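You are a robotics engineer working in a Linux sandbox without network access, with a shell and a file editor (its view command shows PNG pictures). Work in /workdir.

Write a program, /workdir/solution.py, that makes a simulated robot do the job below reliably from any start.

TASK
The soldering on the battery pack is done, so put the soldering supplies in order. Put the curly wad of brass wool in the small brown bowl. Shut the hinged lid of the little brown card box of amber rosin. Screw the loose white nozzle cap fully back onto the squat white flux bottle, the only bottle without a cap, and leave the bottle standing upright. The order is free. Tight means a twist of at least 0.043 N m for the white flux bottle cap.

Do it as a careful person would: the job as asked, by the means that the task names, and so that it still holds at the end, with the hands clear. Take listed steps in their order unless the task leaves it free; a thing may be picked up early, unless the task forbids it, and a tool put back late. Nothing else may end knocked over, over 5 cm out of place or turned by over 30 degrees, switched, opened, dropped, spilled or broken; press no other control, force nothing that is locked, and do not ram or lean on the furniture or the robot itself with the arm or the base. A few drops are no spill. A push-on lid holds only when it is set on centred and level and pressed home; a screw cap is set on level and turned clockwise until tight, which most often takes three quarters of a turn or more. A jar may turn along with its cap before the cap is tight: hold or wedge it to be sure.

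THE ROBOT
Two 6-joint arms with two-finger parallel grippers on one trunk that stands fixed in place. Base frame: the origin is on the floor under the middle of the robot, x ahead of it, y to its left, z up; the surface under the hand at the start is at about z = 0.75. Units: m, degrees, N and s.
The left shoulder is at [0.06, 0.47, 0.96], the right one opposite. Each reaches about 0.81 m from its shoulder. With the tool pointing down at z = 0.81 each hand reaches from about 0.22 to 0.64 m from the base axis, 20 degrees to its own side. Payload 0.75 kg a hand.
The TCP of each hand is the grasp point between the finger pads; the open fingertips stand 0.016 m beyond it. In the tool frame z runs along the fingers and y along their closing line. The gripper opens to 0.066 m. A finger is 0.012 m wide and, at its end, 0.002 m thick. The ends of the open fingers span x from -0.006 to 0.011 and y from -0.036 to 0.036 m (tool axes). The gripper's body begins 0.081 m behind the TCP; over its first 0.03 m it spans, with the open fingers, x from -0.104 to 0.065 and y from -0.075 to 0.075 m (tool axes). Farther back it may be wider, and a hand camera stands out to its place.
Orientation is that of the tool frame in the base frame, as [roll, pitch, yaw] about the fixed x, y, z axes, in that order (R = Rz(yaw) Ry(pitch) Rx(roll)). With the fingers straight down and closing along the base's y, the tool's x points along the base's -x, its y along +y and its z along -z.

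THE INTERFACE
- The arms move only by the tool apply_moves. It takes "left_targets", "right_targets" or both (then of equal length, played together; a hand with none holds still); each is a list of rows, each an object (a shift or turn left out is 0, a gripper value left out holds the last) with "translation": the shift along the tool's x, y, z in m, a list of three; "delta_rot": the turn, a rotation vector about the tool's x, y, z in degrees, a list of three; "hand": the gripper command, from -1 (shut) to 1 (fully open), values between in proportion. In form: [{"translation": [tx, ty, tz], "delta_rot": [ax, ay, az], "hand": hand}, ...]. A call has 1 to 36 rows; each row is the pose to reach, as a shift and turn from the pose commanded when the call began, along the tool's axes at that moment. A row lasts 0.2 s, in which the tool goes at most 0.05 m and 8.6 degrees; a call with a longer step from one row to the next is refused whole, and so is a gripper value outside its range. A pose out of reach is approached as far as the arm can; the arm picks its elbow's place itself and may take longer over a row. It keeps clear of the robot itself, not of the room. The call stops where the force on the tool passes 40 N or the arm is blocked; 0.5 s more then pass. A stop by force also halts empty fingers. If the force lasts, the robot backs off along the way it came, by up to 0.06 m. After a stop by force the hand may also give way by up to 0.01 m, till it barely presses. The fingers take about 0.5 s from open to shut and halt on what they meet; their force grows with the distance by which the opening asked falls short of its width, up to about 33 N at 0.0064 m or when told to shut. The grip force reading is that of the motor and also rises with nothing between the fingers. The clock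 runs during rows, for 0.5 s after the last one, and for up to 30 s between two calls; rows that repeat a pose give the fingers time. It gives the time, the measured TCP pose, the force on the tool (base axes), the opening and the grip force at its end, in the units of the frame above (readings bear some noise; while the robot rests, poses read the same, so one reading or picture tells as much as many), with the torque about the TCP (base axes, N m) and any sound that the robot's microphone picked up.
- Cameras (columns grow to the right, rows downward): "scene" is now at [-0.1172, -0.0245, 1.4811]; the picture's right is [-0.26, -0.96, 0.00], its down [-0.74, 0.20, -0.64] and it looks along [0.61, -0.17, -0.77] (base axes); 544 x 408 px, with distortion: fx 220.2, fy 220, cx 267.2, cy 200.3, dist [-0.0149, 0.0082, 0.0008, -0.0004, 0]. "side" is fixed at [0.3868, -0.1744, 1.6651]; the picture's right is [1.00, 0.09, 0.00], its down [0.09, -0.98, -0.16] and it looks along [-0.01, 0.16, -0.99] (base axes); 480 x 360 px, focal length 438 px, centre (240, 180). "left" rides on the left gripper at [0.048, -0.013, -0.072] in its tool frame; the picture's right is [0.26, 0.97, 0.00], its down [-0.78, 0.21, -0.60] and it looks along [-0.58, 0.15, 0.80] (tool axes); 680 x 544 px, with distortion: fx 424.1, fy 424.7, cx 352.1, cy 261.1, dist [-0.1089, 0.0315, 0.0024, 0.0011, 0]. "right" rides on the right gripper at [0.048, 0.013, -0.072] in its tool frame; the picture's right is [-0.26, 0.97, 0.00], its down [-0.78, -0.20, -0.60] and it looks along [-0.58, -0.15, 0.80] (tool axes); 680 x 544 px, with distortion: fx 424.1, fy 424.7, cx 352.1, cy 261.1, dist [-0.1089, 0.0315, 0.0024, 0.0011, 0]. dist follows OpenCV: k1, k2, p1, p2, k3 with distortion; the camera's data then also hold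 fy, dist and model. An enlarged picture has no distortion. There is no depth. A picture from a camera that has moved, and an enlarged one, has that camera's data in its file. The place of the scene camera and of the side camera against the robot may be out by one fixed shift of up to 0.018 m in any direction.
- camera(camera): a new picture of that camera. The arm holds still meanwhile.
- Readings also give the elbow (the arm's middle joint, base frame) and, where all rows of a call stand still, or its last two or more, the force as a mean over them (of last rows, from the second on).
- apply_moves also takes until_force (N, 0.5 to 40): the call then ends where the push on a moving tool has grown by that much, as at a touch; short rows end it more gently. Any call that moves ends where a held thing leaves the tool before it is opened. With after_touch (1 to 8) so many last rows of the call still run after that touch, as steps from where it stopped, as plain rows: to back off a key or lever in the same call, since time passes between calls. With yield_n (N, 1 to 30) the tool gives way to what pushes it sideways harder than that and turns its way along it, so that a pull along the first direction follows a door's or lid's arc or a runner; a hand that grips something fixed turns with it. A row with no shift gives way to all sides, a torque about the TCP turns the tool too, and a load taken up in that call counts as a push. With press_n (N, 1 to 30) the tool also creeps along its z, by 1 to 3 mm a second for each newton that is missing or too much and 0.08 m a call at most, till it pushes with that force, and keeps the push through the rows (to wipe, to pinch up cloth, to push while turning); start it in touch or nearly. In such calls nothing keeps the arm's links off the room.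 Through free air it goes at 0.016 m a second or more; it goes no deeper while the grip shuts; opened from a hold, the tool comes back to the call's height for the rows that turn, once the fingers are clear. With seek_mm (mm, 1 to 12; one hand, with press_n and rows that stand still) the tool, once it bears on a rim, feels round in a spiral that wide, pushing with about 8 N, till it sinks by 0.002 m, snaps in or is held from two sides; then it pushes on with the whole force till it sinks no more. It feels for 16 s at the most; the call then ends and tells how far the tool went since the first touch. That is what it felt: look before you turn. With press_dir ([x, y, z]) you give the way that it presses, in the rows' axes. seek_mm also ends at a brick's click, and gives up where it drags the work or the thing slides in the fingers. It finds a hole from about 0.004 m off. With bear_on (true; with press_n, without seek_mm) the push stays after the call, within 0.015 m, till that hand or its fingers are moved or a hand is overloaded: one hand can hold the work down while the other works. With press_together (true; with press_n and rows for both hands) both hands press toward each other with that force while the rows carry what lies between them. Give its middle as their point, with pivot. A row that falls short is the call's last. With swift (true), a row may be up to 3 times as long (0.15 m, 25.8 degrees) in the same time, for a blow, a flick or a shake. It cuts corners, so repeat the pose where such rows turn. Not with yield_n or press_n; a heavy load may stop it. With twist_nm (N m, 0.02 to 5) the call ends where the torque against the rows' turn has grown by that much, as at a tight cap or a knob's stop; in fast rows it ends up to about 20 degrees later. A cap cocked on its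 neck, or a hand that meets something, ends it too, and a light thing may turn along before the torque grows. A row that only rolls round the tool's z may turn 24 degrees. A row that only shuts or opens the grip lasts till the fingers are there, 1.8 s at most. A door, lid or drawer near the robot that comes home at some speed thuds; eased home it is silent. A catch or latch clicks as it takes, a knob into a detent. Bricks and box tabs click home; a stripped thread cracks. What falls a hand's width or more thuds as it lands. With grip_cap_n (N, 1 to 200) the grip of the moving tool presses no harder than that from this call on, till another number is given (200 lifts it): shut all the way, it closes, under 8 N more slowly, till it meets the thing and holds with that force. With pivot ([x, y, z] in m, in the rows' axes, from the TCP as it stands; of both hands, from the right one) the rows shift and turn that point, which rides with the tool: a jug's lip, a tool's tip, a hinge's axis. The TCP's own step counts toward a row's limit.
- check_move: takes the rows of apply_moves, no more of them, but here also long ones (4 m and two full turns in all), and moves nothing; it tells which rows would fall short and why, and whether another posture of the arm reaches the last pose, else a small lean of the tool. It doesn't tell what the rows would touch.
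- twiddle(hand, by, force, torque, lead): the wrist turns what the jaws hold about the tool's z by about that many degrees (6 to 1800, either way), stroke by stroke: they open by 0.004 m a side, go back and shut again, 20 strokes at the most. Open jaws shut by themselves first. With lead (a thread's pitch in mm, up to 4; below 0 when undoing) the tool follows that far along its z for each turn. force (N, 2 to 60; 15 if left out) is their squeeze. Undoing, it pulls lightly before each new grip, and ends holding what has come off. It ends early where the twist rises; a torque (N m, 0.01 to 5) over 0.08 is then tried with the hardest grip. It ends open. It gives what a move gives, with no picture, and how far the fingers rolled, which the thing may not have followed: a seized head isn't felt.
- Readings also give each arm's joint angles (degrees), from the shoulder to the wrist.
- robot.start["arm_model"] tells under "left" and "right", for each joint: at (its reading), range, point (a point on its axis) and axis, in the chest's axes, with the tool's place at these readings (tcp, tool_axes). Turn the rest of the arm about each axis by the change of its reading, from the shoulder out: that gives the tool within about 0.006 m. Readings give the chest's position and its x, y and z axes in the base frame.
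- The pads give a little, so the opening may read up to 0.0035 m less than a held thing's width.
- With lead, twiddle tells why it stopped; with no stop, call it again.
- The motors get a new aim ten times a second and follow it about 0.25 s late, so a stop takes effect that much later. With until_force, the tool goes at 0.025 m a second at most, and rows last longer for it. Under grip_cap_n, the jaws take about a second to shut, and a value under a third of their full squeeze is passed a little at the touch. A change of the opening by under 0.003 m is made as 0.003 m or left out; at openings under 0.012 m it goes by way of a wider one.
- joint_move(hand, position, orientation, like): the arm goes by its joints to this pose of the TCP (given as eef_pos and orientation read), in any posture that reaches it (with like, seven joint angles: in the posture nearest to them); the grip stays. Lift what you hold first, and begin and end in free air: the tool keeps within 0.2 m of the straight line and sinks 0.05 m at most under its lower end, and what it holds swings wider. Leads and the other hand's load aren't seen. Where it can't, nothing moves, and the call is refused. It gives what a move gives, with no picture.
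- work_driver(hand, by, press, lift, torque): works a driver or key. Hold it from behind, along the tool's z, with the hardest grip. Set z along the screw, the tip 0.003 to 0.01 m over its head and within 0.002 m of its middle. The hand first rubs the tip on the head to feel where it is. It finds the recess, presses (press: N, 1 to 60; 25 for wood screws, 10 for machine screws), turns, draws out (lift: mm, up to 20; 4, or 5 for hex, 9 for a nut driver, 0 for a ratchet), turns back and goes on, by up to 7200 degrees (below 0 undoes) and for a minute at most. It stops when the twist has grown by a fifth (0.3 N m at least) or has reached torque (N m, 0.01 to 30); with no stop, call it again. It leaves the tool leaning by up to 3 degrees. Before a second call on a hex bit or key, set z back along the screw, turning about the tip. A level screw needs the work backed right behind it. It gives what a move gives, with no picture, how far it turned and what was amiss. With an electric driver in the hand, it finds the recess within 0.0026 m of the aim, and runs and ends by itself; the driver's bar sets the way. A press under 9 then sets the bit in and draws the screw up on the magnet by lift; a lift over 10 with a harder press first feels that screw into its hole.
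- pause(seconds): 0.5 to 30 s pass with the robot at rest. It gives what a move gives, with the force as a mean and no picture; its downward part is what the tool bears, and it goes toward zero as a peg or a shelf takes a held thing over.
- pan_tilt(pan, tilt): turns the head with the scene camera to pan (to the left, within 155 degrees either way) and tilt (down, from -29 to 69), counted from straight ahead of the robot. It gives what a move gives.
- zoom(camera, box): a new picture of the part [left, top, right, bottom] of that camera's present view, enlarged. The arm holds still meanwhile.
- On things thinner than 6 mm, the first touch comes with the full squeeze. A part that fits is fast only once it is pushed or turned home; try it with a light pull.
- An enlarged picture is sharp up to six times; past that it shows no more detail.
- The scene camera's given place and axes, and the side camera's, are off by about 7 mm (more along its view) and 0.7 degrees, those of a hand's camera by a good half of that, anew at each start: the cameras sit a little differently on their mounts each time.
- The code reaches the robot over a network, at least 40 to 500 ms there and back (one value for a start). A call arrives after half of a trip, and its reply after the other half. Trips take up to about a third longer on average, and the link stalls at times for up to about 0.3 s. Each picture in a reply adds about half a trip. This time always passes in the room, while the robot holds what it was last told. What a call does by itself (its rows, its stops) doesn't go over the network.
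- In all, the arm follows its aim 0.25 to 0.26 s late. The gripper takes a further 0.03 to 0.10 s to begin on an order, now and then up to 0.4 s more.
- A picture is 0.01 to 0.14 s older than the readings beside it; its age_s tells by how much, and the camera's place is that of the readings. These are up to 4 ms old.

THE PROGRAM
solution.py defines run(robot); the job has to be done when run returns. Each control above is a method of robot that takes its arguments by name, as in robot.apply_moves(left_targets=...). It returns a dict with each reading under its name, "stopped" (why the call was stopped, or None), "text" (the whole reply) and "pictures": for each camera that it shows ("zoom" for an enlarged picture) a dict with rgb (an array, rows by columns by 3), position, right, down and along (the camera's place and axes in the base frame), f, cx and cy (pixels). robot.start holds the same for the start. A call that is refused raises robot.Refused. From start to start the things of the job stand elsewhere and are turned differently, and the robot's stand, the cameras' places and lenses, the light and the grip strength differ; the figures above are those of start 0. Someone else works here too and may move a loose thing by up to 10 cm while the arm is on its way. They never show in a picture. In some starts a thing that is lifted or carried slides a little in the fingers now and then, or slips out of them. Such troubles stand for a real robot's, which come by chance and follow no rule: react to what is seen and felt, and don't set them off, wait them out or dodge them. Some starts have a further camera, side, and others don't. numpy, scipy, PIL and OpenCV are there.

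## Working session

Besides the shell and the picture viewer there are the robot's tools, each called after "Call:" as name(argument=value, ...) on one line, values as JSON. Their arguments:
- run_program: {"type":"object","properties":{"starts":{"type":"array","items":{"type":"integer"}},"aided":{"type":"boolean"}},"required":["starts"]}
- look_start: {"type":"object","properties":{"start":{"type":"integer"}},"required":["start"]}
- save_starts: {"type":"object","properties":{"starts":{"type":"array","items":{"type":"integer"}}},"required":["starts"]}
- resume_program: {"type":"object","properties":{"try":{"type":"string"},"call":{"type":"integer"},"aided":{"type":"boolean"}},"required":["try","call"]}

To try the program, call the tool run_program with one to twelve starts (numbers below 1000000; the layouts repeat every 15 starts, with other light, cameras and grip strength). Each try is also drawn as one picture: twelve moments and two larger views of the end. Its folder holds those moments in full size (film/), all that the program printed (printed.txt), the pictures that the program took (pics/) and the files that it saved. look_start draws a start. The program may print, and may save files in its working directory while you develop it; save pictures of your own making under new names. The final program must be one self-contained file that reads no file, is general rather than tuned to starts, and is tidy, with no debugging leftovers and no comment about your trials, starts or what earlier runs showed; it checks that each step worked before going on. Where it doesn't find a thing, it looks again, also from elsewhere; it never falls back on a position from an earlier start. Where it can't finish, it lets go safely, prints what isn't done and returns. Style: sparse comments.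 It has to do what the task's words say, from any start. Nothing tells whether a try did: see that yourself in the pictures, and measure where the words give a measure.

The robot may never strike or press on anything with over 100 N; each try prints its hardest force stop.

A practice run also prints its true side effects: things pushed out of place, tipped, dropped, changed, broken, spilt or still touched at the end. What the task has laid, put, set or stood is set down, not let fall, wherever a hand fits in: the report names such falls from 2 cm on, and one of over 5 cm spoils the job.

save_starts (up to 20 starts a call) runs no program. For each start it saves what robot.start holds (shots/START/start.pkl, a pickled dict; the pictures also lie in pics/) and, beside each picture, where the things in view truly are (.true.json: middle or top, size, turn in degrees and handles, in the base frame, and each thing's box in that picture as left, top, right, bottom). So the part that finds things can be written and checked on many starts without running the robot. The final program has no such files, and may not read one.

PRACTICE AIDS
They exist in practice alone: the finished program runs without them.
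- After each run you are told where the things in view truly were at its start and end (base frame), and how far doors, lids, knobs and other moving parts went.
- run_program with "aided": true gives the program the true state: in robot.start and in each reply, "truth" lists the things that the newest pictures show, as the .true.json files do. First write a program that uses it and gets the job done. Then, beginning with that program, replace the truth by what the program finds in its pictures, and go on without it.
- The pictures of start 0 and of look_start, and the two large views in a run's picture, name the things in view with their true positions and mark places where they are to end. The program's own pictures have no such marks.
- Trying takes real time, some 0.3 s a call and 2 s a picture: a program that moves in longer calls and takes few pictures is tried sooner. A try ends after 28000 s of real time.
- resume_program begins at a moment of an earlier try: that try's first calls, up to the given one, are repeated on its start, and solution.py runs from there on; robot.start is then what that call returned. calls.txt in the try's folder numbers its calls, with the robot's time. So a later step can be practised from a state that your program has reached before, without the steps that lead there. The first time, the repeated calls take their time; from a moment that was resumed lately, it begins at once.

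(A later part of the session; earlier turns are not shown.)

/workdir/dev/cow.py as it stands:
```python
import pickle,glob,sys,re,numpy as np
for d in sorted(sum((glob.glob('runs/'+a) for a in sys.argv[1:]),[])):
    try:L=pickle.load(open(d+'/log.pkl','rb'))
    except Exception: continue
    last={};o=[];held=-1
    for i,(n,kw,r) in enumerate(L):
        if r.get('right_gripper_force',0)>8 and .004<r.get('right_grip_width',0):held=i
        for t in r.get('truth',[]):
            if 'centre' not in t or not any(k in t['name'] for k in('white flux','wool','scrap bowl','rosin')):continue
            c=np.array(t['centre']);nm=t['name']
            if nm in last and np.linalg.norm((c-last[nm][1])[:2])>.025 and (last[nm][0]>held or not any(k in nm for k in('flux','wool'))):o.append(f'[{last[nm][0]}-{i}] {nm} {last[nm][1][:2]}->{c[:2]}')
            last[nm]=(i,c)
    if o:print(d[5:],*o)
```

Call:
run_program(starts=[248,249,250,251,252,253,254,255,256,257,258,259])

```text
start 248: the program ran to its end; ended at 292 s after 184 calls; force stops 0; side effects: none; picture: runs/044_start248/film.png
truly, at the start (base frame, m): brass wool wad middle [0.477, -0.113, 0.758], turned 171.0 degrees; brown scrap bowl middle [0.537, -0.269, 0.764], turned -55.0 degrees; rosin box lid middle [0.469, 0.07, 0.779], turned to 110.0 degrees (shut 0.0, open 140.0); white flux bottle middle [0.524, -0.025, 0.785], turned 163.0 degrees; red balance wire middle [0.281, 0.131, 0.798]; yellow balance wire middle [0.278, 0.14, 0.795]; white balance wire middle [0.272, 0.115, 0.797]; work lamp head middle [0.512, 0.243, 0.919], turned to -0.0 degrees (shut -35.0, open 35.0); grey power lead middle [0.359, 0.191, 0.779]; bare battery pack middle [0.297, 0.124, 0.773],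 turned -106.0 degrees; red power lead middle [0.225, 0.112, 0.79]; solder wire middle [0.413, 0.192, 0.78]; solder spool middle [0.425, 0.19, 0.763], turned -90.0 degrees; pink wire offcut middle [0.371, 0.2, 0.751]; tweezers leg middle [0.287, 0.237, 0.754], turned to -0.0 degrees (shut 0.0, open 5.0); steel tweezers middle [0.287, 0.251, 0.754], turned -69.0 degrees
truly, at the end (base frame, m): brass wool wad middle [0.544, -0.269, 0.772], turned 136.0 degrees; brown scrap bowl middle [0.538, -0.268, 0.764], turned -56.0 degrees; rosin box lid middle [0.447, 0.069, 0.765], turned to -0.0 degrees (shut 0.0, open 140.0); white flux bottle middle [0.423, -0.108, 0.785], turned 4.0 degrees; work lamp head middle [0.512, 0.243, 0.919], turned to -0.0 degrees (shut -35.0, open 35.0); red balance wire middle [0.281, 0.131, 0.798]; yellow balance wire middle [0.278, 0.14, 0.795]; white balance wire middle [0.272, 0.115, 0.797]; grey power lead middle [0.359, 0.191, 0.779]; pliers handle middle [0.324, -0.273, 0.758], turned to 0.0 degrees (shut 0.0, open 32.0); combination pliers middle [0.352, -0.251, 0.758], turned -90.0 degrees; tweezers leg middle [0.287, 0.237, 0.754], turned to -0.0 degrees (shut 0.0, open 5.0); steel tweezers middle [0.287, 0.251, 0.754], turned -69.0 degrees; red power lead middle [0.225, 0.112, 0.79]; white flux bottle cap middle [0.423, -0.108, 0.827], turned -166.0 degrees; solder wire middle [0.413, 0.192, 0.78]
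truly, parts that move: rosin box lid turns from 0 (shut) to 140 (open) degrees: 110 at the start, -0 to 110 on the way, -0 at the end; work lamp head turns from -35 (shut) to 35 (open) degrees: -0 at the start, -0 to -0 on the way, -0 at the end; tweezers leg turns from 0 (shut) to 5 (open) degrees: -0 at the start, -0 to -0 on the way, -0 at the end; iron switch turns from -12 (shut) to 12 (open) degrees: -12 at the start, -12 to -12 on the way, -12 at the end; pliers handle turns from 0 (shut) to 32 (open) degrees: 0 at the start, 0 to 0 on the way, 0 at the end; glue gun trigger turns from 0 (shut) to 20 (open) degrees: -0 at the start, -0 to -0 on the way, -0 at the end

start 249: the program ran to its end; ended at 329 s after 206 calls; force stops 0; side effects: none; picture: runs/044_start249/film.png
truly, at the start (base frame, m): brass wool wad middle [0.493, -0.053, 0.758], turned -61.0 degrees; brown scrap bowl middle [0.613, -0.234, 0.764], turned -13.0 degrees; rosin box lid middle [0.519, 0.07, 0.779], turned to 110.0 degrees (shut 0.0, open 140.0); white flux bottle middle [0.576, -0.028, 0.785], turned -95.0 degrees; red balance wire middle [0.331, 0.131, 0.798]; white balance wire middle [0.322, 0.115, 0.797]; yellow balance wire middle [0.328, 0.14, 0.795]; red power lead middle [0.275, 0.112, 0.79]; bare battery pack middle [0.347, 0.124, 0.773], turned -106.0 degrees; grey power lead middle [0.409, 0.191, 0.779]; solder wire middle [0.463, 0.192, 0.78]; work lamp head middle [0.562, 0.243, 0.919], turned to -0.0 degrees (shut -35.0, open 35.0); tweezers leg middle [0.337, 0.237, 0.754], turned to -0.0 degrees (shut 0.0, open 5.0); steel tweezers middle [0.337, 0.251, 0.754], turned -69.0 degrees; pink wire offcut middle [0.421, 0.2, 0.751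]; solder spool middle [0.475, 0.19, 0.763], turned -90.0 degrees
truly, at the end (base frame, m): brass wool wad middle [0.613, -0.226, 0.77], turned -97.0 degrees; brown scrap bowl middle [0.614, -0.234, 0.764], turned -13.0 degrees; rosin box lid middle [0.497, 0.069, 0.765], turned to -0.0 degrees (shut 0.0, open 140.0); white flux bottle middle [0.449, -0.13, 0.785], turned 70.0 degrees; yellow balance wire middle [0.328, 0.14, 0.795]; red balance wire middle [0.331, 0.131, 0.798]; white balance wire middle [0.322, 0.115, 0.797]; work lamp head middle [0.562, 0.243, 0.919], turned to -0.0 degrees (shut -35.0, open 35.0); red power lead middle [0.275, 0.112, 0.79]; tweezers leg middle [0.337, 0.237, 0.754], turned to -0.0 degrees (shut 0.0, open 5.0); pliers handle middle [0.374, -0.273, 0.758], turned to 0.0 degrees (shut 0.0, open 32.0); steel tweezers middle [0.337, 0.251, 0.754], turned -69.0 degrees; white flux bottle cap middle [0.449, -0.13, 0.827], turned -117.0 degrees; combination pliers middle [0.402, -0.251, 0.758], turned -90.0 degrees; grey power lead middle [0.409, 0.191, 0.779]; bare battery pack middle [0.347, 0.124, 0.773], turned -106.0 degrees
truly, parts that move: rosin box lid turns from 0 (shut) to 140 (open) degrees: 110 at the start, -0 to 110 on the way, -0 at the end; work lamp head turns from -35 (shut) to 35 (open) degrees: -0 at the start, -0 to -0 on the way, -0 at the end; tweezers leg turns from 0 (shut) to 5 (open) degrees: -0 at the start, -0 to -0 on the way, -0 at the end; iron switch turns from -12 (shut) to 12 (open) degrees: -12 at the start, -12 to -12 on the way, -12 at the end; pliers handle turns from 0 (shut) to 32 (open) degrees: 0 at the start, 0 to 0 on the way, 0 at the end; glue gun trigger turns from 0 (shut) to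 20 (open) degrees: -0 at the start, -0 to -0 on the way, -0 at the end

start 250: the program ran to its end; ended at 320 s after 205 calls; force stops 0; side effects: none; picture: runs/044_start250/film.png
truly, at the start (base frame, m): brass wool wad middle [0.476, 0.005, 0.758], turned 93.0 degrees; brown scrap bowl middle [0.51, -0.202, 0.764], turned -75.0 degrees; rosin box lid middle [0.469, 0.12, 0.779], turned to 110.0 degrees (shut 0.0, open 140.0); white flux bottle middle [0.567, 0.015, 0.785], turned -143.0 degrees; work lamp head middle [0.512, 0.293, 0.919], turned to -0.0 degrees (shut -35.0, open 35.0); grey power lead middle [0.359, 0.241, 0.779]; white balance wire middle [0.272, 0.165, 0.797]; solder wire middle [0.413, 0.242, 0.78]; bare battery pack middle [0.297, 0.174, 0.773], turned -106.0 degrees; solder spool middle [0.425, 0.24, 0.763], turned -90.0 degrees; pink wire offcut middle [0.371, 0.25, 0.751]; red power lead middle [0.225, 0.162, 0.79]; battery case lid middle [0.402, 0.322, 0.765], turned 88.0 degrees; steel tweezers middle [0.287, 0.301, 0.754], turned -69.0 degrees; tweezers leg middle [0.287, 0.287, 0.754], turned to -0.0 degrees (shut 0.0, open 5.0); rosin box middle [0.45, 0.12, 0.757], turned -90.0 degrees
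truly, at the end (base frame, m): brass wool wad middle [0.51, -0.209, 0.772], turned 60.0 degrees; brown scrap bowl middle [0.51, -0.205, 0.764], turned -73.0 degrees; rosin box lid middle [0.448, 0.12, 0.765], turned to -0.0 degrees (shut 0.0, open 140.0); white flux bottle middle [0.429, -0.108, 0.785], turned 68.0 degrees; work lamp head middle [0.512, 0.293, 0.919], turned to -0.0 degrees (shut -35.0, open 35.0); white balance wire middle [0.272, 0.165, 0.797]; red power lead middle [0.225, 0.162, 0.79]; grey power lead middle [0.359, 0.241, 0.779]; bare battery pack middle [0.297, 0.174, 0.773], turned -106.0 degrees; tweezers leg middle [0.287, 0.287, 0.754], turned to -0.0 degrees (shut 0.0, open 5.0); steel tweezers middle [0.287, 0.301, 0.754], turned -69.0 degrees; pliers handle middle [0.324, -0.223, 0.758], turned to 0.0 degrees (shut 0.0, open 32.0); solder wire middle [0.413, 0.242, 0.78]; combination pliers middle [0.352, -0.201, 0.758], turned -90.0 degrees; white flux bottle cap middle [0.429, -0.108, 0.827], turned -101.0 degrees; pink wire offcut middle [0.371, 0.25, 0.751]
truly, parts that move: rosin box lid turns from 0 (shut) to 140 (open) degrees: 110 at the start, -0 to 110 on the way, -0 at the end; work lamp head turns from -35 (shut) to 35 (open) degrees: -0 at the start, -0 to -0 on the way, -0 at the end; tweezers leg turns from 0 (shut) to 5 (open) degrees: -0 at the start, -0 to -0 on the way, -0 at the end; iron switch turns from -12 (shut) to 12 (open) degrees: -12 at the start, -12 to -12 on the way, -12 at the end; pliers handle turns from 0 (shut) to 32 (open) degrees: 0 at the start, 0 to 0 on the way, 0 at the end; glue gun trigger turns from 0 (shut) to 20 (open) degrees: -0 at the start, -0 to -0 on the way, -0 at the end; power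 strip switch turns from -12 (shut) to 12 (open) degrees: 12 at the start, 12 to 12 on the way, 12 at the end

start 251: the program ran to its end; ended at 300 s after 197 calls; force stops 0; side effects: none; picture: runs/044_start251/film.png
truly, at the start (base frame, m): brass wool wad middle [0.502, -0.107, 0.758], turned -178.0 degrees; brown scrap bowl middle [0.549, -0.317, 0.764], turned -85.0 degrees; rosin box lid middle [0.519, 0.07, 0.779], turned to 110.0 degrees (shut 0.0, open 140.0); white flux bottle middle [0.574, -0.044, 0.785], turned -87.0 degrees; red balance wire middle [0.331, 0.131, 0.798]; white balance wire middle [0.322, 0.115, 0.797]; yellow balance wire middle [0.328, 0.14, 0.795]; red power lead middle [0.275, 0.112, 0.79]; bare battery pack middle [0.347, 0.124, 0.773], turned -106.0 degrees; grey power lead middle [0.409, 0.191, 0.779]; work lamp head middle [0.562, 0.244, 0.919], turned to -0.0 degrees (shut -35.0, open 35.0); solder wire middle [0.463, 0.192, 0.78]; tweezers leg middle [0.337, 0.237, 0.754], turned to -0.0 degrees (shut 0.0, open 5.0); steel tweezers middle [0.337, 0.251, 0.754], turned -69.0 degrees; pink wire offcut middle [0.421, 0.2, 0.751]; solder spool middle [0.475, 0.19, 0.763], turned -90.0 degrees
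truly, at the end (base frame, m): brass wool wad middle [0.557, -0.314, 0.772], turned 162.0 degrees; brown scrap bowl middle [0.549, -0.318, 0.764], turned -85.0 degrees; rosin box lid middle [0.497, 0.069, 0.765], turned to -0.0 degrees (shut 0.0, open 140.0); white flux bottle middle [0.453, -0.137, 0.785], turned 169.0 degrees; yellow balance wire middle [0.328, 0.14, 0.795]; red balance wire middle [0.331, 0.131, 0.798]; work lamp head middle [0.562, 0.244, 0.919], turned to -0.0 degrees (shut -35.0, open 35.0); white balance wire middle [0.322, 0.115, 0.797]; red power lead middle [0.275, 0.112, 0.79]; white flux bottle cap middle [0.453, -0.137, 0.827], turned -115.0 degrees; pliers handle middle [0.375, -0.273, 0.758], turned to 0.0 degrees (shut 0.0, open 32.0); tweezers leg middle [0.337, 0.237, 0.754], turned to -0.0 degrees (shut 0.0, open 5.0); steel tweezers middle [0.337, 0.251, 0.754], turned -69.0 degrees; combination pliers middle [0.402, -0.251, 0.758], turned -90.0 degrees; grey power lead middle [0.409, 0.191, 0.779]; iron switch middle [0.354, -0.115, 0.773], turned to -12.0 degrees (shut -12.0, open 12.0)
truly, parts that move: rosin box lid turns from 0 (shut) to 140 (open) degrees: 110 at the start, -0 to 110 on the way, -0 at the end; work lamp head turns from -35 (shut) to 35 (open) degrees: -0 at the start, -0 to -0 on the way, -0 at the end; tweezers leg turns from 0 (shut) to 5 (open) degrees: -0 at the start, -0 to -0 on the way, -0 at the end; iron switch turns from -12 (shut) to 12 (open) degrees: -12 at the start, -12 to -12 on the way, -12 at the end; pliers handle turns from 0 (shut) to 32 (open) degrees: 0 at the start, 0 to 0 on the way, 0 at the end; glue gun trigger turns from 0 (shut) to 20 (open) degrees: -0 at the start, -0 to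 -0 on the way, -0 at the end

start 252: the program ran to its end; ended at 304 s after 187 calls; force stops 0; side effects: none; picture: runs/044_start252/film.png
truly, at the start (base frame, m): brass wool wad middle [0.434, -0.117, 0.758], turned -90.0 degrees; brown scrap bowl middle [0.546, -0.28, 0.764], turned 163.0 degrees; rosin box lid middle [0.469, 0.02, 0.779], turned to 110.0 degrees (shut 0.0, open 140.0); white flux bottle middle [0.512, -0.072, 0.785], turned -4.0 degrees; red balance wire middle [0.281, 0.081, 0.798]; white balance wire middle [0.272, 0.065, 0.797]; yellow balance wire middle [0.278, 0.09, 0.795]; work lamp head middle [0.512, 0.193, 0.919], turned to -0.0 degrees (shut -35.0, open 35.0); bare battery pack middle [0.297, 0.074, 0.773], turned -106.0 degrees; grey power lead middle [0.359, 0.141, 0.779]; iron switch middle [0.304, -0.165, 0.773], turned to -12.0 degrees (shut -12.0, open 12.0); solder wire middle [0.413, 0.142, 0.78]; combination pliers middle [0.352, -0.301, 0.758], turned -90.0 degrees; pliers handle middle [0.324, -0.323, 0.758], turned to 0.0 degrees (shut 0.0, open 32.0); soldering iron middle [0.328, -0.117, 0.76], turned -118.0 degrees; solder spool middle [0.425, 0.14, 0.763], turned -90.0 degrees
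truly, at the end (base frame, m): brass wool wad middle [0.549, -0.28, 0.771], turned -110.0 degrees; brown scrap bowl middle [0.547, -0.28, 0.764], turned 163.0 degrees; rosin box lid middle [0.448, 0.02, 0.765], turned to -0.0 degrees (shut 0.0, open 140.0); white flux bottle middle [0.443, -0.129, 0.785], turned -96.0 degrees; work lamp head middle [0.512, 0.193, 0.919], turned to -0.0 degrees (shut -35.0, open 35.0); iron switch middle [0.304, -0.165, 0.773], turned to -12.0 degrees (shut -12.0, open 12.0); combination pliers middle [0.352, -0.301, 0.758], turned -90.0 degrees; test bulb middle [0.471, 0.454, 0.876], turned -88.0 degrees; pliers handle middle [0.324, -0.323, 0.758], turned to 0.0 degrees (shut 0.0, open 32.0); direct socket middle [0.414, 0.382, 0.805], turned -88.0 degrees; white flux bottle cap middle [0.443, -0.129, 0.827], turned -102.0 degrees; yellow balance wire middle [0.278, 0.09, 0.795]; red balance wire middle [0.281, 0.081, 0.798]; steel tweezers middle [0.287, 0.201, 0.754], turned -69.0 degrees; tweezers leg middle [0.287, 0.187, 0.754], turned to -0.0 degrees (shut 0.0, open 5.0); grey power lead middle [0.359, 0.141, 0.779]
truly, parts that move: rosin box lid turns from 0 (shut) to 140 (open) degrees: 110 at the start, -0 to 110 on the way, -0 at the end; work lamp head turns from -35 (shut) to 35 (open) degrees: -0 at the start, -0 to -0 on the way, -0 at the end; iron switch turns from -12 (shut) to 12 (open) degrees: -12 at the start, -12 to -12 on the way, -12 at the end; pliers handle turns from 0 (shut) to 32 (open) degrees: 0 at the start, 0 to 0 on the way, 0 at the end; tweezers leg turns from 0 (shut) to 5 (open) degrees: -0 at the start, -0 to -0 on the way, -0 at the end; glue gun trigger turns from 0 (shut) to 20 (open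) degrees: -0 at the start, -0 to -0 on the way, -0 at the end

start 253: the program ran to its end; ended at 267 s after 190 calls; force stops 0; side effects: none; picture: runs/044_start253/film.png
truly, at the start (base frame, m): brass wool wad middle [0.479, -0.089, 0.758], turned 162.0 degrees; brown scrap bowl middle [0.569, -0.199, 0.764], turned -89.0 degrees; rosin box lid middle [0.469, 0.07, 0.779], turned to 110.0 degrees (shut 0.0, open 140.0); white flux bottle middle [0.567, -0.058, 0.785], turned 58.0 degrees; combination pliers middle [0.352, -0.251, 0.758], turned -90.0 degrees; pliers handle middle [0.324, -0.273, 0.758], turned to 0.0 degrees (shut 0.0, open 32.0); white balance wire middle [0.272, 0.115, 0.797]; red balance wire middle [0.281, 0.131, 0.798]; yellow balance wire middle [0.278, 0.14, 0.795]; red power lead middle [0.225, 0.112, 0.79]; bare battery pack middle [0.297, 0.124, 0.773], turned -106.0 degrees; iron switch middle [0.304, -0.115, 0.773], turned to -12.0 degrees (shut -12.0, open 12.0); grey power lead middle [0.359, 0.191, 0.779]; soldering iron middle [0.328, -0.067, 0.76], turned -118.0 degrees; work lamp head middle [0.512, 0.243, 0.919], turned to -0.0 degrees (shut -35.0, open 35.0); white flux bottle cap middle [0.54, -0.115, 0.768], turned -90.0 degrees
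truly, at the end (base frame, m): brass wool wad middle [0.57, -0.201, 0.77], turned 108.0 degrees; brown scrap bowl middle [0.569, -0.199, 0.764], turned -89.0 degrees; rosin box lid middle [0.448, 0.07, 0.765], turned to -0.0 degrees (shut 0.0, open 140.0); white flux bottle middle [0.445, -0.129, 0.785], turned -57.0 degrees; work lamp head middle [0.512, 0.243, 0.919], turned to -0.0 degrees (shut -35.0, open 35.0); red balance wire middle [0.281, 0.131, 0.798]; yellow balance wire middle [0.278, 0.14, 0.795]; white balance wire middle [0.272, 0.115, 0.797]; pliers handle middle [0.324, -0.273, 0.758], turned to 0.0 degrees (shut 0.0, open 32.0); grey power lead middle [0.359, 0.191, 0.779]; combination pliers middle [0.352, -0.251, 0.758], turned -90.0 degrees; tweezers leg middle [0.287, 0.237, 0.754], turned to -0.0 degrees (shut 0.0, open 5.0); steel tweezers middle [0.287, 0.251, 0.754], turned -69.0 degrees; red power lead middle [0.225, 0.112, 0.79]; white flux bottle cap middle [0.445, -0.129, 0.827], turned -148.0 degrees; solder wire middle [0.413, 0.192, 0.78]
truly, parts that move: rosin box lid turns from 0 (shut) to 140 (open) degrees: 110 at the start, -0 to 110 on the way, -0 at the end; pliers handle turns from 0 (shut) to 32 (open) degrees: 0 at the start, 0 to 0 on the way, 0 at the end; iron switch turns from -12 (shut) to 12 (open) degrees: -12 at the start, -12 to -12 on the way, -12 at the end; work lamp head turns from -35 (shut) to 35 (open) degrees: -0 at the start, -0 to -0 on the way, -0 at the end; tweezers leg turns from 0 (shut) to 5 (open) degrees: -0 at the start, -0 to -0 on the way, -0 at the end; glue gun trigger turns from 0 (shut) to 20 (open) degrees: -0 at the start, -0 to -0 on the way, -0 at the end

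start 254: the program ran to its end; ended at 227 s after 165 calls; force stops 0; side effects: none; picture: runs/044_start254/film.png
truly, at the start (base frame, m): brass wool wad middle [0.51, -0.103, 0.758], turned 13.0 degrees; brown scrap bowl middle [0.549, -0.26, 0.764], turned -4.0 degrees; rosin box lid middle [0.519, 0.07, 0.779], turned to 110.0 degrees (shut 0.0, open 140.0); white flux bottle middle [0.603, -0.043, 0.785], turned 107.0 degrees; red balance wire middle [0.331, 0.131, 0.798]; white balance wire middle [0.322, 0.115, 0.797]; yellow balance wire middle [0.328, 0.14, 0.795]; red power lead middle [0.275, 0.112, 0.79]; bare battery pack middle [0.347, 0.124, 0.773], turned -106.0 degrees; combination pliers middle [0.402, -0.251, 0.758], turned -90.0 degrees; pliers handle middle [0.374, -0.273, 0.758], turned to 0.0 degrees (shut 0.0, open 32.0); iron switch middle [0.354, -0.115, 0.773], turned to -12.0 degrees (shut -12.0, open 12.0); grey power lead middle [0.409, 0.191, 0.779]; work lamp head middle [0.562, 0.243, 0.919], turned to -0.0 degrees (shut -35.0, open 35.0); solder wire middle [0.463, 0.192, 0.78]; soldering iron middle [0.378, -0.067, 0.76], turned -118.0 degrees
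truly, at the end (base frame, m): brass wool wad middle [0.548, -0.256, 0.772], turned -1.0 degrees; brown scrap bowl middle [0.549, -0.258, 0.764], turned -4.0 degrees; rosin box lid middle [0.498, 0.071, 0.765], turned to -0.0 degrees (shut 0.0, open 140.0); white flux bottle middle [0.699, -0.055, 0.785], turned 108.0 degrees; yellow balance wire middle [0.328, 0.14, 0.795]; red balance wire middle [0.331, 0.131, 0.798]; work lamp head middle [0.562, 0.243, 0.919], turned to -0.0 degrees (shut -35.0, open 35.0); white balance wire middle [0.322, 0.115, 0.797]; red power lead middle [0.275, 0.112, 0.79]; pliers handle middle [0.374, -0.273, 0.758], turned to 0.0 degrees (shut 0.0, open 32.0); tweezers leg middle [0.337, 0.237, 0.754], turned to -0.0 degrees (shut 0.0, open 5.0); steel tweezers middle [0.337, 0.251, 0.754], turned -69.0 degrees; combination pliers middle [0.402, -0.251, 0.758], turned -90.0 degrees; grey power lead middle [0.409, 0.191, 0.779]; iron switch middle [0.354, -0.115, 0.773], turned to -12.0 degrees (shut -12.0, open 12.0); bare battery pack middle [0.347, 0.124, 0.773], turned -106.0 degrees
truly, parts that move: rosin box lid turns from 0 (shut) to 140 (open) degrees: 110 at the start, -0 to 110 on the way, -0 at the end; pliers handle turns from 0 (shut) to 32 (open) degrees: 0 at the start, 0 to 0 on the way, 0 at the end; iron switch turns from -12 (shut) to 12 (open) degrees: -12 at the start, -12 to -12 on the way, -12 at the end; work lamp head turns from -35 (shut) to 35 (open) degrees: -0 at the start, -0 to -0 on the way, -0 at the end; tweezers leg turns from 0 (shut) to 5 (open) degrees: -0 at the start, -0 to -0 on the way, -0 at the end; glue gun trigger turns from 0 (shut) to 20 (open) degrees: -0 at the start, -0 to -0 on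 the way, -0 at the end
Not done: the flux bottle is not capped (there is no free way).

start 255: the program ran to its end; ended at 264 s after 209 calls; force stops 0; side effects: none; picture: runs/044_start255/film.png
truly, at the start (base frame, m): brass wool wad middle [0.479, -0.039, 0.758], turned 97.0 degrees; brown scrap bowl middle [0.516, -0.245, 0.764], turned -114.0 degrees; rosin box lid middle [0.469, 0.07, 0.779], turned to 110.0 degrees (shut 0.0, open 140.0); white flux bottle middle [0.567, -0.031, 0.785], turned 132.0 degrees; red balance wire middle [0.281, 0.131, 0.798]; white balance wire middle [0.272, 0.115, 0.797]; yellow balance wire middle [0.278, 0.14, 0.795]; work lamp head middle [0.512, 0.244, 0.919], turned to -0.0 degrees (shut -35.0, open 35.0); bare battery pack middle [0.297, 0.124, 0.773], turned -106.0 degrees; iron switch middle [0.304, -0.115, 0.773], turned to -12.0 degrees (shut -12.0, open 12.0); grey power lead middle [0.359, 0.191, 0.779]; red power lead middle [0.225, 0.112, 0.79]; solder wire middle [0.413, 0.192, 0.78]; soldering iron middle [0.328, -0.067, 0.76], turned -118.0 degrees; solder spool middle [0.425, 0.19, 0.763], turned -90.0 degrees; pink wire offcut middle [0.371, 0.2, 0.751]
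truly, at the end (base frame, m): brass wool wad middle [0.516, -0.246, 0.773], turned 84.0 degrees; brown scrap bowl middle [0.518, -0.244, 0.764], turned -114.0 degrees; rosin box lid middle [0.447, 0.07, 0.765], turned to -0.0 degrees (shut 0.0, open 140.0); white flux bottle middle [0.439, -0.124, 0.785], turned 82.0 degrees; work lamp head middle [0.512, 0.244, 0.919], turned to -0.0 degrees (shut -35.0, open 35.0); red balance wire middle [0.281, 0.131, 0.798]; yellow balance wire middle [0.278, 0.14, 0.795]; white balance wire middle [0.272, 0.115, 0.797]; pliers handle middle [0.325, -0.273, 0.758], turned to 0.0 degrees (shut 0.0, open 32.0); grey power lead middle [0.359, 0.191, 0.779]; combination pliers middle [0.352, -0.251, 0.758], turned -90.0 degrees; tweezers leg middle [0.287, 0.237, 0.754], turned to -0.0 degrees (shut 0.0, open 5.0); steel tweezers middle [0.287, 0.251, 0.754], turned -69.0 degrees; red power lead middle [0.225, 0.112, 0.79]; white flux bottle cap middle [0.439, -0.124, 0.827], turned -58.0 degrees; solder wire middle [0.413, 0.192, 0.78]
truly, parts that move: rosin box lid turns from 0 (shut) to 140 (open) degrees: 110 at the start, -0 to 110 on the way, -0 at the end; work lamp head turns from -35 (shut) to 35 (open) degrees: -0 at the start, -0 to -0 on the way, -0 at the end; iron switch turns from -12 (shut) to 12 (open) degrees: -12 at the start, -12 to -12 on the way, -12 at the end; pliers handle turns from 0 (shut) to 32 (open) degrees: 0 at the start, 0 to 0 on the way, 0 at the end; tweezers leg turns from 0 (shut) to 5 (open) degrees: -0 at the start, -0 to -0 on the way, -0 at the end; glue gun trigger turns from 0 (shut) to 20 (open) degrees: -0 at the start, -0 to -0 on the way, -0 at the end

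start 256: the program ran to its end; ended at 294 s after 184 calls; force stops 0; side effects: none; picture: runs/044_start256/film.png
truly, at the start (base frame, m): brass wool wad middle [0.482, -0.034, 0.758], turned 9.0 degrees; brown scrap bowl middle [0.54, -0.311, 0.764], turned 156.0 degrees; rosin box lid middle [0.469, 0.07, 0.779], turned to 110.0 degrees (shut 0.0, open 140.0); white flux bottle middle [0.555, -0.043, 0.785], turned 172.0 degrees; iron switch middle [0.304, -0.115, 0.773], turned to -12.0 degrees (shut -12.0, open 12.0); red balance wire middle [0.281, 0.131, 0.798]; combination pliers middle [0.352, -0.251, 0.758], turned -90.0 degrees; yellow balance wire middle [0.278, 0.14, 0.795]; white balance wire middle [0.272, 0.115, 0.797]; work lamp head middle [0.512, 0.244, 0.919], turned to -0.0 degrees (shut -35.0, open 35.0); soldering iron middle [0.328, -0.067, 0.76], turned -118.0 degrees; pliers handle middle [0.325, -0.273, 0.758], turned to 0.0 degrees (shut 0.0, open 32.0); grey power lead middle [0.359, 0.191, 0.779]; bare battery pack middle [0.297, 0.124, 0.773], turned -106.0 degrees; red power lead middle [0.225, 0.112, 0.79]; solder wire middle [0.413, 0.192, 0.78]
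truly, at the end (base frame, m): brass wool wad middle [0.536, -0.308, 0.768], turned -11.0 degrees; brown scrap bowl middle [0.539, -0.31, 0.764], turned 154.0 degrees; rosin box lid middle [0.447, 0.069, 0.765], turned to -0.0 degrees (shut 0.0, open 140.0); white flux bottle middle [0.441, -0.138, 0.785], turned 61.0 degrees; work lamp head middle [0.512, 0.244, 0.919], turned to -0.0 degrees (shut -35.0, open 35.0); red balance wire middle [0.281, 0.131, 0.798]; yellow balance wire middle [0.278, 0.14, 0.795]; white balance wire middle [0.272, 0.115, 0.797]; grey power lead middle [0.359, 0.191, 0.779]; pliers handle middle [0.325, -0.273, 0.758], turned to 0.0 degrees (shut 0.0, open 32.0); tweezers leg middle [0.287, 0.237, 0.754], turned to -0.0 degrees (shut 0.0, open 5.0); steel tweezers middle [0.287, 0.251, 0.754], turned -69.0 degrees; red power lead middle [0.225, 0.112, 0.79]; combination pliers middle [0.352, -0.251, 0.758], turned -90.0 degrees; white flux bottle cap middle [0.441, -0.138, 0.827], turned -87.0 degrees; solder wire middle [0.413, 0.192, 0.78]
truly, parts that move: rosin box lid turns from 0 (shut) to 140 (open) degrees: 110 at the start, -0 to 110 on the way, -0 at the end; iron switch turns from -12 (shut) to 12 (open) degrees: -12 at the start, -12 to -12 on the way, -12 at the end; work lamp head turns from -35 (shut) to 35 (open) degrees: -0 at the start, -0 to -0 on the way, -0 at the end; pliers handle turns from 0 (shut) to 32 (open) degrees: 0 at the start, 0 to 0 on the way, 0 at the end; tweezers leg turns from 0 (shut) to 5 (open) degrees: -0 at the start, -0 to -0 on the way, -0 at the end; glue gun trigger turns from 0 (shut) to 20 (open) degrees: -0 at the start, -0 to -0 on the way, -0 at the end

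start 257: the program ran to its end; ended at 271 s after 196 calls; force stops 0; side effects: none; picture: runs/044_start257/film.png
truly, at the start (base frame, m): brass wool wad middle [0.434, -0.117, 0.758], turned -90.0 degrees; brown scrap bowl middle [0.527, -0.325, 0.764], turned 69.0 degrees; rosin box lid middle [0.469, 0.02, 0.779], turned to 110.0 degrees (shut 0.0, open 140.0); white flux bottle middle [0.516, -0.092, 0.785], turned 15.0 degrees; work lamp head middle [0.512, 0.194, 0.919], turned to -0.0 degrees (shut -35.0, open 35.0); red balance wire middle [0.281, 0.081, 0.798]; white balance wire middle [0.272, 0.065, 0.797]; yellow balance wire middle [0.278, 0.09, 0.795]; grey power lead middle [0.359, 0.141, 0.779]; iron switch middle [0.304, -0.165, 0.773], turned to -12.0 degrees (shut -12.0, open 12.0); bare battery pack middle [0.297, 0.074, 0.773], turned -106.0 degrees; solder wire middle [0.413, 0.142, 0.78]; red power lead middle [0.225, 0.062, 0.79]; combination pliers middle [0.352, -0.301, 0.758], turned -90.0 degrees; soldering iron middle [0.328, -0.117, 0.76], turned -118.0 degrees; pliers handle middle [0.325, -0.323, 0.758], turned to 0.0 degrees (shut 0.0, open 32.0)
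truly, at the end (base frame, m): brass wool wad middle [0.532, -0.324, 0.771], turned -110.0 degrees; brown scrap bowl middle [0.53, -0.325, 0.764], turned 70.0 degrees; rosin box lid middle [0.448, 0.02, 0.765], turned to -0.0 degrees (shut 0.0, open 140.0); white flux bottle middle [0.445, -0.134, 0.785], turned -141.0 degrees; work lamp head middle [0.512, 0.194, 0.919], turned to -0.0 degrees (shut -35.0, open 35.0); iron switch middle [0.304, -0.165, 0.773], turned to -12.0 degrees (shut -12.0, open 12.0); test bulb middle [0.47, 0.454, 0.876], turned -88.0 degrees; direct socket middle [0.414, 0.382, 0.805], turned -88.0 degrees; combination pliers middle [0.352, -0.301, 0.758], turned -90.0 degrees; pliers handle middle [0.325, -0.323, 0.758], turned to 0.0 degrees (shut 0.0, open 32.0); grey spare knob middle [0.366, 0.39, 0.785], turned to -0.0 degrees (shut -135.0, open 135.0); yellow balance wire middle [0.278, 0.09, 0.795]; red balance wire middle [0.281, 0.081, 0.798]; white flux bottle cap middle [0.445, -0.134, 0.827], turned -160.0 degrees; steel tweezers middle [0.287, 0.201, 0.754], turned -69.0 degrees; tweezers leg middle [0.287, 0.187, 0.754], turned to -0.0 degrees (shut 0.0, open 5.0)
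truly, parts that move: rosin box lid turns from 0 (shut) to 140 (open) degrees: 110 at the start, -0 to 110 on the way, -0 at the end; work lamp head turns from -35 (shut) to 35 (open) degrees: -0 at the start, -0 to -0 on the way, -0 at the end; iron switch turns from -12 (shut) to 12 (open) degrees: -12 at the start, -12 to -12 on the way, -12 at the end; pliers handle turns from 0 (shut) to 32 (open) degrees: 0 at the start, 0 to 0 on the way, 0 at the end; grey spare knob turns from -135 (shut) to 135 (open) degrees: -0 at the start, -0 to -0 on the way, -0 at the end; tweezers leg turns from 0 (shut) to 5 (open) degrees: -0 at the start, -0 to -0 on the way, -0 at the end; glue gun trigger turns from 0 (shut) to 20 (open) degrees: -0 at the start, -0 to -0 on the way, -0 at the end

start 258: the program ran to its end; ended at 347 s after 236 calls; force stops 0; side effects: none; picture: runs/044_start258/film.png
truly, at the start (base frame, m): brass wool wad middle [0.469, -0.04, 0.758], turned -77.0 degrees; brown scrap bowl middle [0.565, -0.246, 0.764], turned -45.0 degrees; rosin box lid middle [0.469, 0.07, 0.779], turned to 110.0 degrees (shut 0.0, open 140.0); white flux bottle middle [0.557, -0.043, 0.785], turned 173.0 degrees; iron switch middle [0.304, -0.115, 0.773], turned to -12.0 degrees (shut -12.0, open 12.0); combination pliers middle [0.352, -0.251, 0.758], turned -90.0 degrees; pliers handle middle [0.324, -0.273, 0.758], turned to 0.0 degrees (shut 0.0, open 32.0); soldering iron middle [0.328, -0.067, 0.76], turned -118.0 degrees; white balance wire middle [0.272, 0.115, 0.797]; red balance wire middle [0.281, 0.131, 0.798]; yellow balance wire middle [0.278, 0.14, 0.795]; red power lead middle [0.225, 0.112, 0.79]; white flux bottle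 cap middle [0.54, -0.115, 0.768], turned -90.0 degrees; bare battery pack middle [0.297, 0.124, 0.773], turned -106.0 degrees; grey power lead middle [0.359, 0.191, 0.779]; work lamp head middle [0.512, 0.243, 0.919], turned to -0.0 degrees (shut -35.0, open 35.0)
truly, at the end (base frame, m): brass wool wad middle [0.565, -0.243, 0.772], turned -108.0 degrees; brown scrap bowl middle [0.564, -0.246, 0.764], turned -46.0 degrees; rosin box lid middle [0.447, 0.069, 0.765], turned to -0.0 degrees (shut 0.0, open 140.0); white flux bottle middle [0.435, -0.124, 0.785], turned 55.0 degrees; work lamp head middle [0.512, 0.243, 0.919], turned to -0.0 degrees (shut -35.0, open 35.0); red balance wire middle [0.281, 0.131, 0.798]; yellow balance wire middle [0.278, 0.14, 0.795]; white balance wire middle [0.272, 0.115, 0.797]; grey power lead middle [0.359, 0.191, 0.779]; pliers handle middle [0.324, -0.273, 0.758], turned to 0.0 degrees (shut 0.0, open 32.0); combination pliers middle [0.352, -0.251, 0.758], turned -90.0 degrees; tweezers leg middle [0.287, 0.237, 0.754], turned to -0.0 degrees (shut 0.0, open 5.0); steel tweezers middle [0.287, 0.251, 0.754], turned -69.0 degrees; red power lead middle [0.225, 0.112, 0.79]; white flux bottle cap middle [0.435, -0.124, 0.827], turned -104.0 degrees; solder wire middle [0.413, 0.192, 0.78]
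truly, parts that move: rosin box lid turns from 0 (shut) to 140 (open) degrees: 110 at the start, -0 to 110 on the way, -0 at the end; iron switch turns from -12 (shut) to 12 (open) degrees: -12 at the start, -12 to -12 on the way, -12 at the end; pliers handle turns from 0 (shut) to 32 (open) degrees: 0 at the start, 0 to 0 on the way, 0 at the end; work lamp head turns from -35 (shut) to 35 (open) degrees: -0 at the start, -0 to -0 on the way, -0 at the end; tweezers leg turns from 0 (shut) to 5 (open) degrees: -0 at the start, -0 to -0 on the way, -0 at the end; glue gun trigger turns from 0 (shut) to 20 (open) degrees: -0 at the start, -0 to -0 on the way, -0 at the end

start 259: the program ran to its end; ended at 262 s after 196 calls; force stops 0; side effects: none; picture: runs/044_start259/film.png
truly, at the start (base frame, m): brass wool wad middle [0.443, -0.08, 0.758], turned -76.0 degrees; brown scrap bowl middle [0.564, -0.208, 0.764], turned -129.0 degrees; rosin box lid middle [0.469, 0.07, 0.779], turned to 110.0 degrees (shut 0.0, open 140.0); white flux bottle middle [0.543, -0.048, 0.785], turned 158.0 degrees; work lamp head middle [0.512, 0.243, 0.919], turned to -0.0 degrees (shut -35.0, open 35.0); solder wire middle [0.413, 0.192, 0.78]; grey power lead middle [0.359, 0.191, 0.779]; solder spool middle [0.425, 0.19, 0.763], turned -90.0 degrees; bare battery pack middle [0.297, 0.124, 0.773], turned -106.0 degrees; pink wire offcut middle [0.371, 0.2, 0.751]; rosin box middle [0.45, 0.07, 0.757], turned -90.0 degrees; iron switch middle [0.304, -0.115, 0.773], turned to -12.0 degrees (shut -12.0, open 12.0); combination pliers middle [0.352, -0.251, 0.758], turned -90.0 degrees; battery case lid middle [0.402, 0.272, 0.765], turned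 88.0 degrees; red power lead middle [0.225, 0.112, 0.79]; pliers handle middle [0.324, -0.273, 0.758], turned to 0.0 degrees (shut 0.0, open 32.0)
truly, at the end (base frame, m): brass wool wad middle [0.567, -0.205, 0.769], turned -116.0 degrees; brown scrap bowl middle [0.565, -0.208, 0.764], turned -129.0 degrees; rosin box lid middle [0.447, 0.069, 0.765], turned to -0.0 degrees (shut 0.0, open 140.0); white flux bottle middle [0.437, -0.128, 0.785], turned 19.0 degrees; work lamp head middle [0.512, 0.243, 0.919], turned to -0.0 degrees (shut -35.0, open 35.0); pliers handle middle [0.324, -0.273, 0.758], turned to 0.0 degrees (shut 0.0, open 32.0); combination pliers middle [0.352, -0.251, 0.758], turned -90.0 degrees; grey power lead middle [0.359, 0.191, 0.779]; white flux bottle cap middle [0.437, -0.128, 0.827], turned 142.0 degrees; tweezers leg middle [0.287, 0.237, 0.754], turned to -0.0 degrees (shut 0.0, open 5.0); steel tweezers middle [0.287, 0.251, 0.754], turned -69.0 degrees; red power lead middle [0.225, 0.112, 0.79]; iron switch middle [0.304, -0.115, 0.773], turned to -12.0 degrees (shut -12.0, open 12.0); solder wire middle [0.413, 0.192, 0.78]; bare battery pack middle [0.297, 0.124, 0.773], turned -106.0 degrees; direct socket middle [0.414, 0.432, 0.805], turned -88.0 degrees
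truly, parts that move: rosin box lid turns from 0 (shut) to 140 (open) degrees: 110 at the start, 0 to 110 on the way, -0 at the end; work lamp head turns from -35 (shut) to 35 (open) degrees: -0 at the start, -0 to -0 on the way, -0 at the end; iron switch turns from -12 (shut) to 12 (open) degrees: -12 at the start, -12 to -12 on the way, -12 at the end; pliers handle turns from 0 (shut) to 32 (open) degrees: 0 at the start, 0 to 0 on the way, 0 at the end; tweezers leg turns from 0 (shut) to 5 (open) degrees: -0 at the start, -0 to -0 on the way, -0 at the end; glue gun trigger turns from 0 (shut) to 20 (open) degrees: -0 at the start, -0 to -0 on the way, -0 at the end
```

```bash
cd /workdir; cp solution.py solution_044.py; cp -r src dev/src_bak_044; cat dev/mc.py; cat dev/f5.py; cat dev/x_common.py; cat dev/build.sh; python3 dev/cow.py 2>&1 | tail -30
```

```text
# kinematic Monte Carlo of the planning only
import os
os.environ['OMP_NUM_THREADS']=os.environ['OPENBLAS_NUM_THREADS']='1'
exec(open('dev/lib.py').read())
import traceback,multiprocessing as mp,collections
cv2.setNumThreads(1)
st=ss=save=dbg;T=lambda n:None
LAY=pickle.load(open('dev/layouts.pkl','rb'))
STATES=[]
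for d in sorted(glob.glob('runs/028*')+glob.glob('runs/030*')):
    fs=sorted(glob.glob(d+'/state*.pkl'),key=lambda f:int(f.split('state')[1][:-4]));STATES.append(pickle.load(open(fs[1],'rb'))[0])
START=pickle.load(open('shots/10/start.pkl','rb'))
CL={};CLOSE={}
LAMP=[0,9,'']
NM={'bottle':'white flux bottle','cap':'white flux bottle cap','wool':'brass wool wad','bowl':'brown scrap bowl','box':'rosin box'}
class Rb:
    class Refused(Exception):pass
class V:
    white=np.zeros((8,8),np.float32)
    def project(s,P):return np.zeros(P.shape[:-1]+(2,))
    def hide(s,P):pass
class FA(Arm):
    def track(s,path,width=None,**o):
        if width is not None:s.width=width
        for q in path:
            if (q<s.limits[:,0]).any() or (q>s.limits[:,1]).any():return 'LIMIT %s'%(q/DEG).round()
            s.q=s.aim=q;s.minel=min(s.minel,q[2])
            p,R=s.pose();P=np.vstack([*hand_points(.066,s.mirror),[(0,0,-.12),(0,0,-.16),(0,0,-.2)]])@R.T+p;d=norm(P-LAMP[0]).min()
            if p[2]<.87:
                for part,H in zip(('finger','body'),hand_points(s.width,s.mirror)):
                    H=H@R.T+p
                    for n,o in CL.items():
                        g=np.hypot(rectdist(H,o),np.maximum(H[:,2]-o['centre'][2]-o['size'][2]/2,0)).min()
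                        if g<.008:
                            k=(n,part,'>'.join(f.name for f in traceback.extract_stack() if f.name in('take_wool','take','carry_low','put','sweep_lid','seat_cap')));CLOSE[k]=min(CLOSE.get(k,9),int(g*1e3))
            if d<LAMP[1]:LAMP[1:]=d,s.side+'>'.join(f.name for f in traceback.extract_stack()[-6:-2])
    def play(s,*a,**k):pass
    def jump(s,q):s.q=q;s.adrift=False
    def settle(s,p,R,*a):s.q=s.solve(p,R)
    def grip(s,w,force=200):s.width=w or s.size
    def look(s):
        v=V();s.place(v);return v
def rectdist(P,o):
    R=turn(o['yaw']*DEG*Z);d=abs((P-o['centre'])@R)[...,:2]-np.array(o['size'][:2])/2
    return norm(np.maximum(d,0))
class FJ(Job):
    def sight(s,name,view,radius=0.03,centre=None):
        if name=='box' and s.shut or name=='cap' and s.on:return False
        s.at[name]=s.tr['bottle' if name=='capped bottle' else name].copy()
        if name=='box':s.box=Fit(s.at[name],np.eye(3))
        if name=='wool':
            P=grid(.05,MM).reshape(-1,3);d=np.linspace(WOOL[:-1],WOOL[1:],5).reshape(-1,3)
            s.curls=P[(norm(P[:,None,:2]-d[:,:2])<d[:,2]).any(1)]@turn(s.wy*Z).T
        return True
    def clasp(s,name,*a):s.arm.size=GRIP[name][1];return Job.clasp(s,name,*a)
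    def check_hold(s):return 1
    def release(s,w):
        n=s.held;Job.release(s,w)
        if n=='capped bottle':s.on=True
        else:s.tr[n]=s.at[n].copy();s.moves.append(n)
    def wool_in_bowl(s):s.watch(s.at['bowl'],.24,0);return norm(s.tr['wool']-s.tr['bowl'])<.01
    def sweep_lid(s):Job.sweep_lid(s);s.shut=True;return True
    def screw_cap(s):s.arm.q=s.arm.q.copy();s.arm.q[5]=2.6;return s.on
    def cap_height(s):s.watch(s.tr['bottle']+.05*Z,.2,55);return HOME
label_shown=lambda *a:True
def one(seed,who=None):
    global free_room
    rg=np.random.default_rng(seed);lay=LAY[seed%15]
    if os.environ.get('STAND'):
        S=eval(os.environ['STAND']);d=level(np.array(S[seed//15%len(S)])/100+(.45,.07)-lay['rosin box']['centre'][:2])
        lay={n:{**o,'centre':o['centre']+d} for n,o in lay.items() if 'centre' in o}
    LAMP[:]=lay['work lamp head']['centre'],9,''
    j=FJ.__new__(FJ);j.robot=Rb;j.arm=FA.__new__(FA);j.arm.__dict__.update(pickle.loads(pickle.dumps(STATES[rg.integers(len(STATES))])));j.arm.minel=9;j.arm.mirror=1;j.right=j.arm
    Rb.start=START;j.left=FA(Rb,'left');j.left.minel=9;j.left.mount=(j.arm.mount[0]*(1,-1,1),j.arm.mount[1]);j.arm=j.left
    j.at,j.axis,j.curls,j.box,j.held,j.hold,j.lags,j.shut,j.on,j.moves={},{},None,None,None,None,[],False,False,[]
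    j.tr={k:level(lay[n]['centre'],TABLE) for k,n in NM.items()};j.wy=rg.uniform(0,6.3)
    if os.environ.get('JIT'):
        for k in('wool','bowl','bottle'):
            for _ in range(99):
                p=j.tr[k]+level(rg.uniform(-.025,.025,2))
                if all(norm(p-j.tr[o])>BULK[k][0][0]+BULK[o][0][0]+.008 for o in NM if o!=k):j.tr[k]=p;break
    clutter=[o for n,o in lay.items() if o.get('size') and 'centre' in o and 'yaw' in o and n not in NM.values()]
    CL.clear();CLOSE.clear();CL.update({o['name']:o for o in clutter if o['name']!='soldering iron' and .2<o['centre'][0]<.8 and -.6<o['centre'][1]<.35})
    ir=lay['soldering iron'];u=heading(ir['yaw']*DEG)
    CL['iron handle']={'centre':ir['centre']+.04*u,'size':(.118,.022,.02),'yaw':ir['yaw']};CL['iron tip']={'centre':ir['centre']-.058*u,'size':(.082,.006,.006),'yaw':ir['yaw']}
    CL['switch']={'centre':np.array(lay['iron switch']['centre']),'size':(.02,.012,.006),'yaw':ir['yaw']}
    who=who or rg.choice(os.environ.get('WHO','none wool wool bottle bottle cap bowl box').split())
    if who!='none':
        for _ in range(99):
            p=j.tr[who]+heading(rg.uniform(0,6.3))*rg.uniform(.04,.1);r=BULK[who][0][0]
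            if all(rectdist(p,o)>(.024 if who=='wool' else r+.005) for o in clutter) and all(norm(p-j.tr[o])>r+BULK[o][0][0]+.01 for o in NM if o!=who):j.tr[who]=p;break
    def free_room(view,c,r):
        P=grid(r,2*MM)+level(c,TABLE);return P,np.min([rectdist(P,o) for o in clutter],0)
    for k in('cap','bottle'):j.sight(k,None)
    t0={k:(v[:2]/MM).round().astype(int).tolist() for k,v in j.tr.items()};log=[]
    todo=[j.stow_wool,j.shut_box,j.cap_bottle]
    for _,step,_ in product(range(int(os.environ.get('RN',1))),list(todo),range(2)):
        if step in todo:
            try:j.use(j.right);step();todo.remove(step)
            except Trouble as e:
                log.append('>'.join(f.name for f in traceback.extract_tb(e.__traceback__)[1:-1])+':'+str(e)[:70]);j.let_go()
    return seed,who,t0,log,[s.__name__ for s in todo],j.moves,min(j.left.minel,j.right.minel)/DEG,tuple(LAMP[1:]),dict(CLOSE)
if __name__=='__main__':
    with mp.Pool(int(os.environ.get('NP',os.cpu_count()))) as p:res=p.map(one,range(int(sys.argv[1]),int(sys.argv[2])),1)
    for seed,who,t0,log,todo,mv,el,la,cl in res:
        if cl:print(seed,who,t0.get(who),cl)
        if log:print(seed,t0['box'],who,t0.get(who),dict(collections.Counter(log)),'FAIL '+str(todo) if todo else '')
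    print(sorted((round(float(r[7][0]),3),r[7][1]) for r in res)[:4])
    print(len(res),'troubled',sum(bool(r[3]) for r in res),'failed',sum(bool(r[4]) for r in res),'moves',np.mean([len(r[5]) for r in res]),'elbow',np.percentile([r[6] for r in res],[0,5,50]))


def run(robot):
    job = Job(robot)
    job.use(job.right)
    job.survey("box", "wool")
    k = int(robot.start['right_eef_pos'][0] * 1e4) % 2
    for rho in (0.70, (0.724, 0.732)[k]):
        x = min(job.at['box'][0] + 0.19, 0.675) - (0.73 - rho)
        goal = np.array([x, -0.47 + np.sqrt(rho ** 2 - (x - job.right.shoulder[0]) ** 2), TABLE])
        dbg('INJECT', goal / MM, job.right.reach(goal) / MM)
        job.take('bottle', [((52 - t) / 2, t, 0, 0) for t in range(34, 52)])
        job.carry_low(goal + 0.012 * Z)
        job.put(goal)
        job.arm.look(); print('put out at', T('bottle'))
    job.needs_left = lambda p: False
    for _ in range(3):
        dbg('STEP cap_bottle')
        try:
            job.cap_bottle(); break
        except (Trouble, robot.Refused) as trouble:
            print('TROUBLE', trouble); dbg('TROUBLE', trouble); job.let_go()
    job.park()

_N={'bottle':'white flux bottle','cap':'white flux bottle cap','wool':'brass wool wad','bowl':'brown scrap bowl','box':'rosin box','lid':'rosin box lid'}
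def T(n): 
    t=_REC.truth.get(_N.get(n,n))
    return t and [t[k] for k in ('centre','yaw','tilt','now') if k in t]
def st(arm,tag):
    r=arm.reply;s=arm.side
    dbg(tag,'p',arm.pose()[0]/MM,'q5',arm.q[5]/DEG,'lead',(arm.aim-arm.q)/DEG,'F',r[s+'_ft_force'],'Mz',r[s+'_moment'][2],'w',str(r[s+'_grip_width']),r[s+'_gripper_force'],r['stopped'] or '',
        *[l for l in r['text'].split('\n') if not l.startswith(('t:','left_','right_','chest','head','right joints'))])
def save(job):
    _pickle.dump(({k:v for k,v in job.arm.__dict__.items() if k not in('robot','reply')},{k:(v.__dict__ if isinstance(v,Fit) else v) for k,v in job.__dict__.items() if k not in('robot','arm')}),open(f'state{len(_REC.log)-1}.pkl','wb'));dbg('saved')
def restore(robot):
    import base64
    a,j=_pickle.loads(base64.b64decode(_STATE));job=Job.__new__(Job);job.arm=Arm.__new__(Arm);job.arm.__dict__.update(a);job.robot=job.arm.robot=robot
    job.__dict__.update({k:(Fit(**v) if isinstance(v,dict) and 'support' in v else v) for k,v in j.items()});job.arm.read(robot.start if 'right_eef_pos' in robot.start else robot.pause(seconds=.5));return job
def ss(arm):
    r=arm.reply
    dbg(int(arm.q[5]/DEG),arm.pose()[0]/MM,'ld',(arm.aim-arm.q)[[1,2,5]]/DEG,'Fz',r['right_ft_force'][2],'Mz',r['right_moment'][2],T('cap'),T('bottle'),*[l for l in r['text'].split('\n') if not l.startswith(('t:','left_','right_','chest','head','right joints'))])
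#!/bin/bash
# usage: build.sh parts...   (dev build with logger)
cat "$@" dev/logger.py > solution.py && python3 -m py_compile solution.py
```

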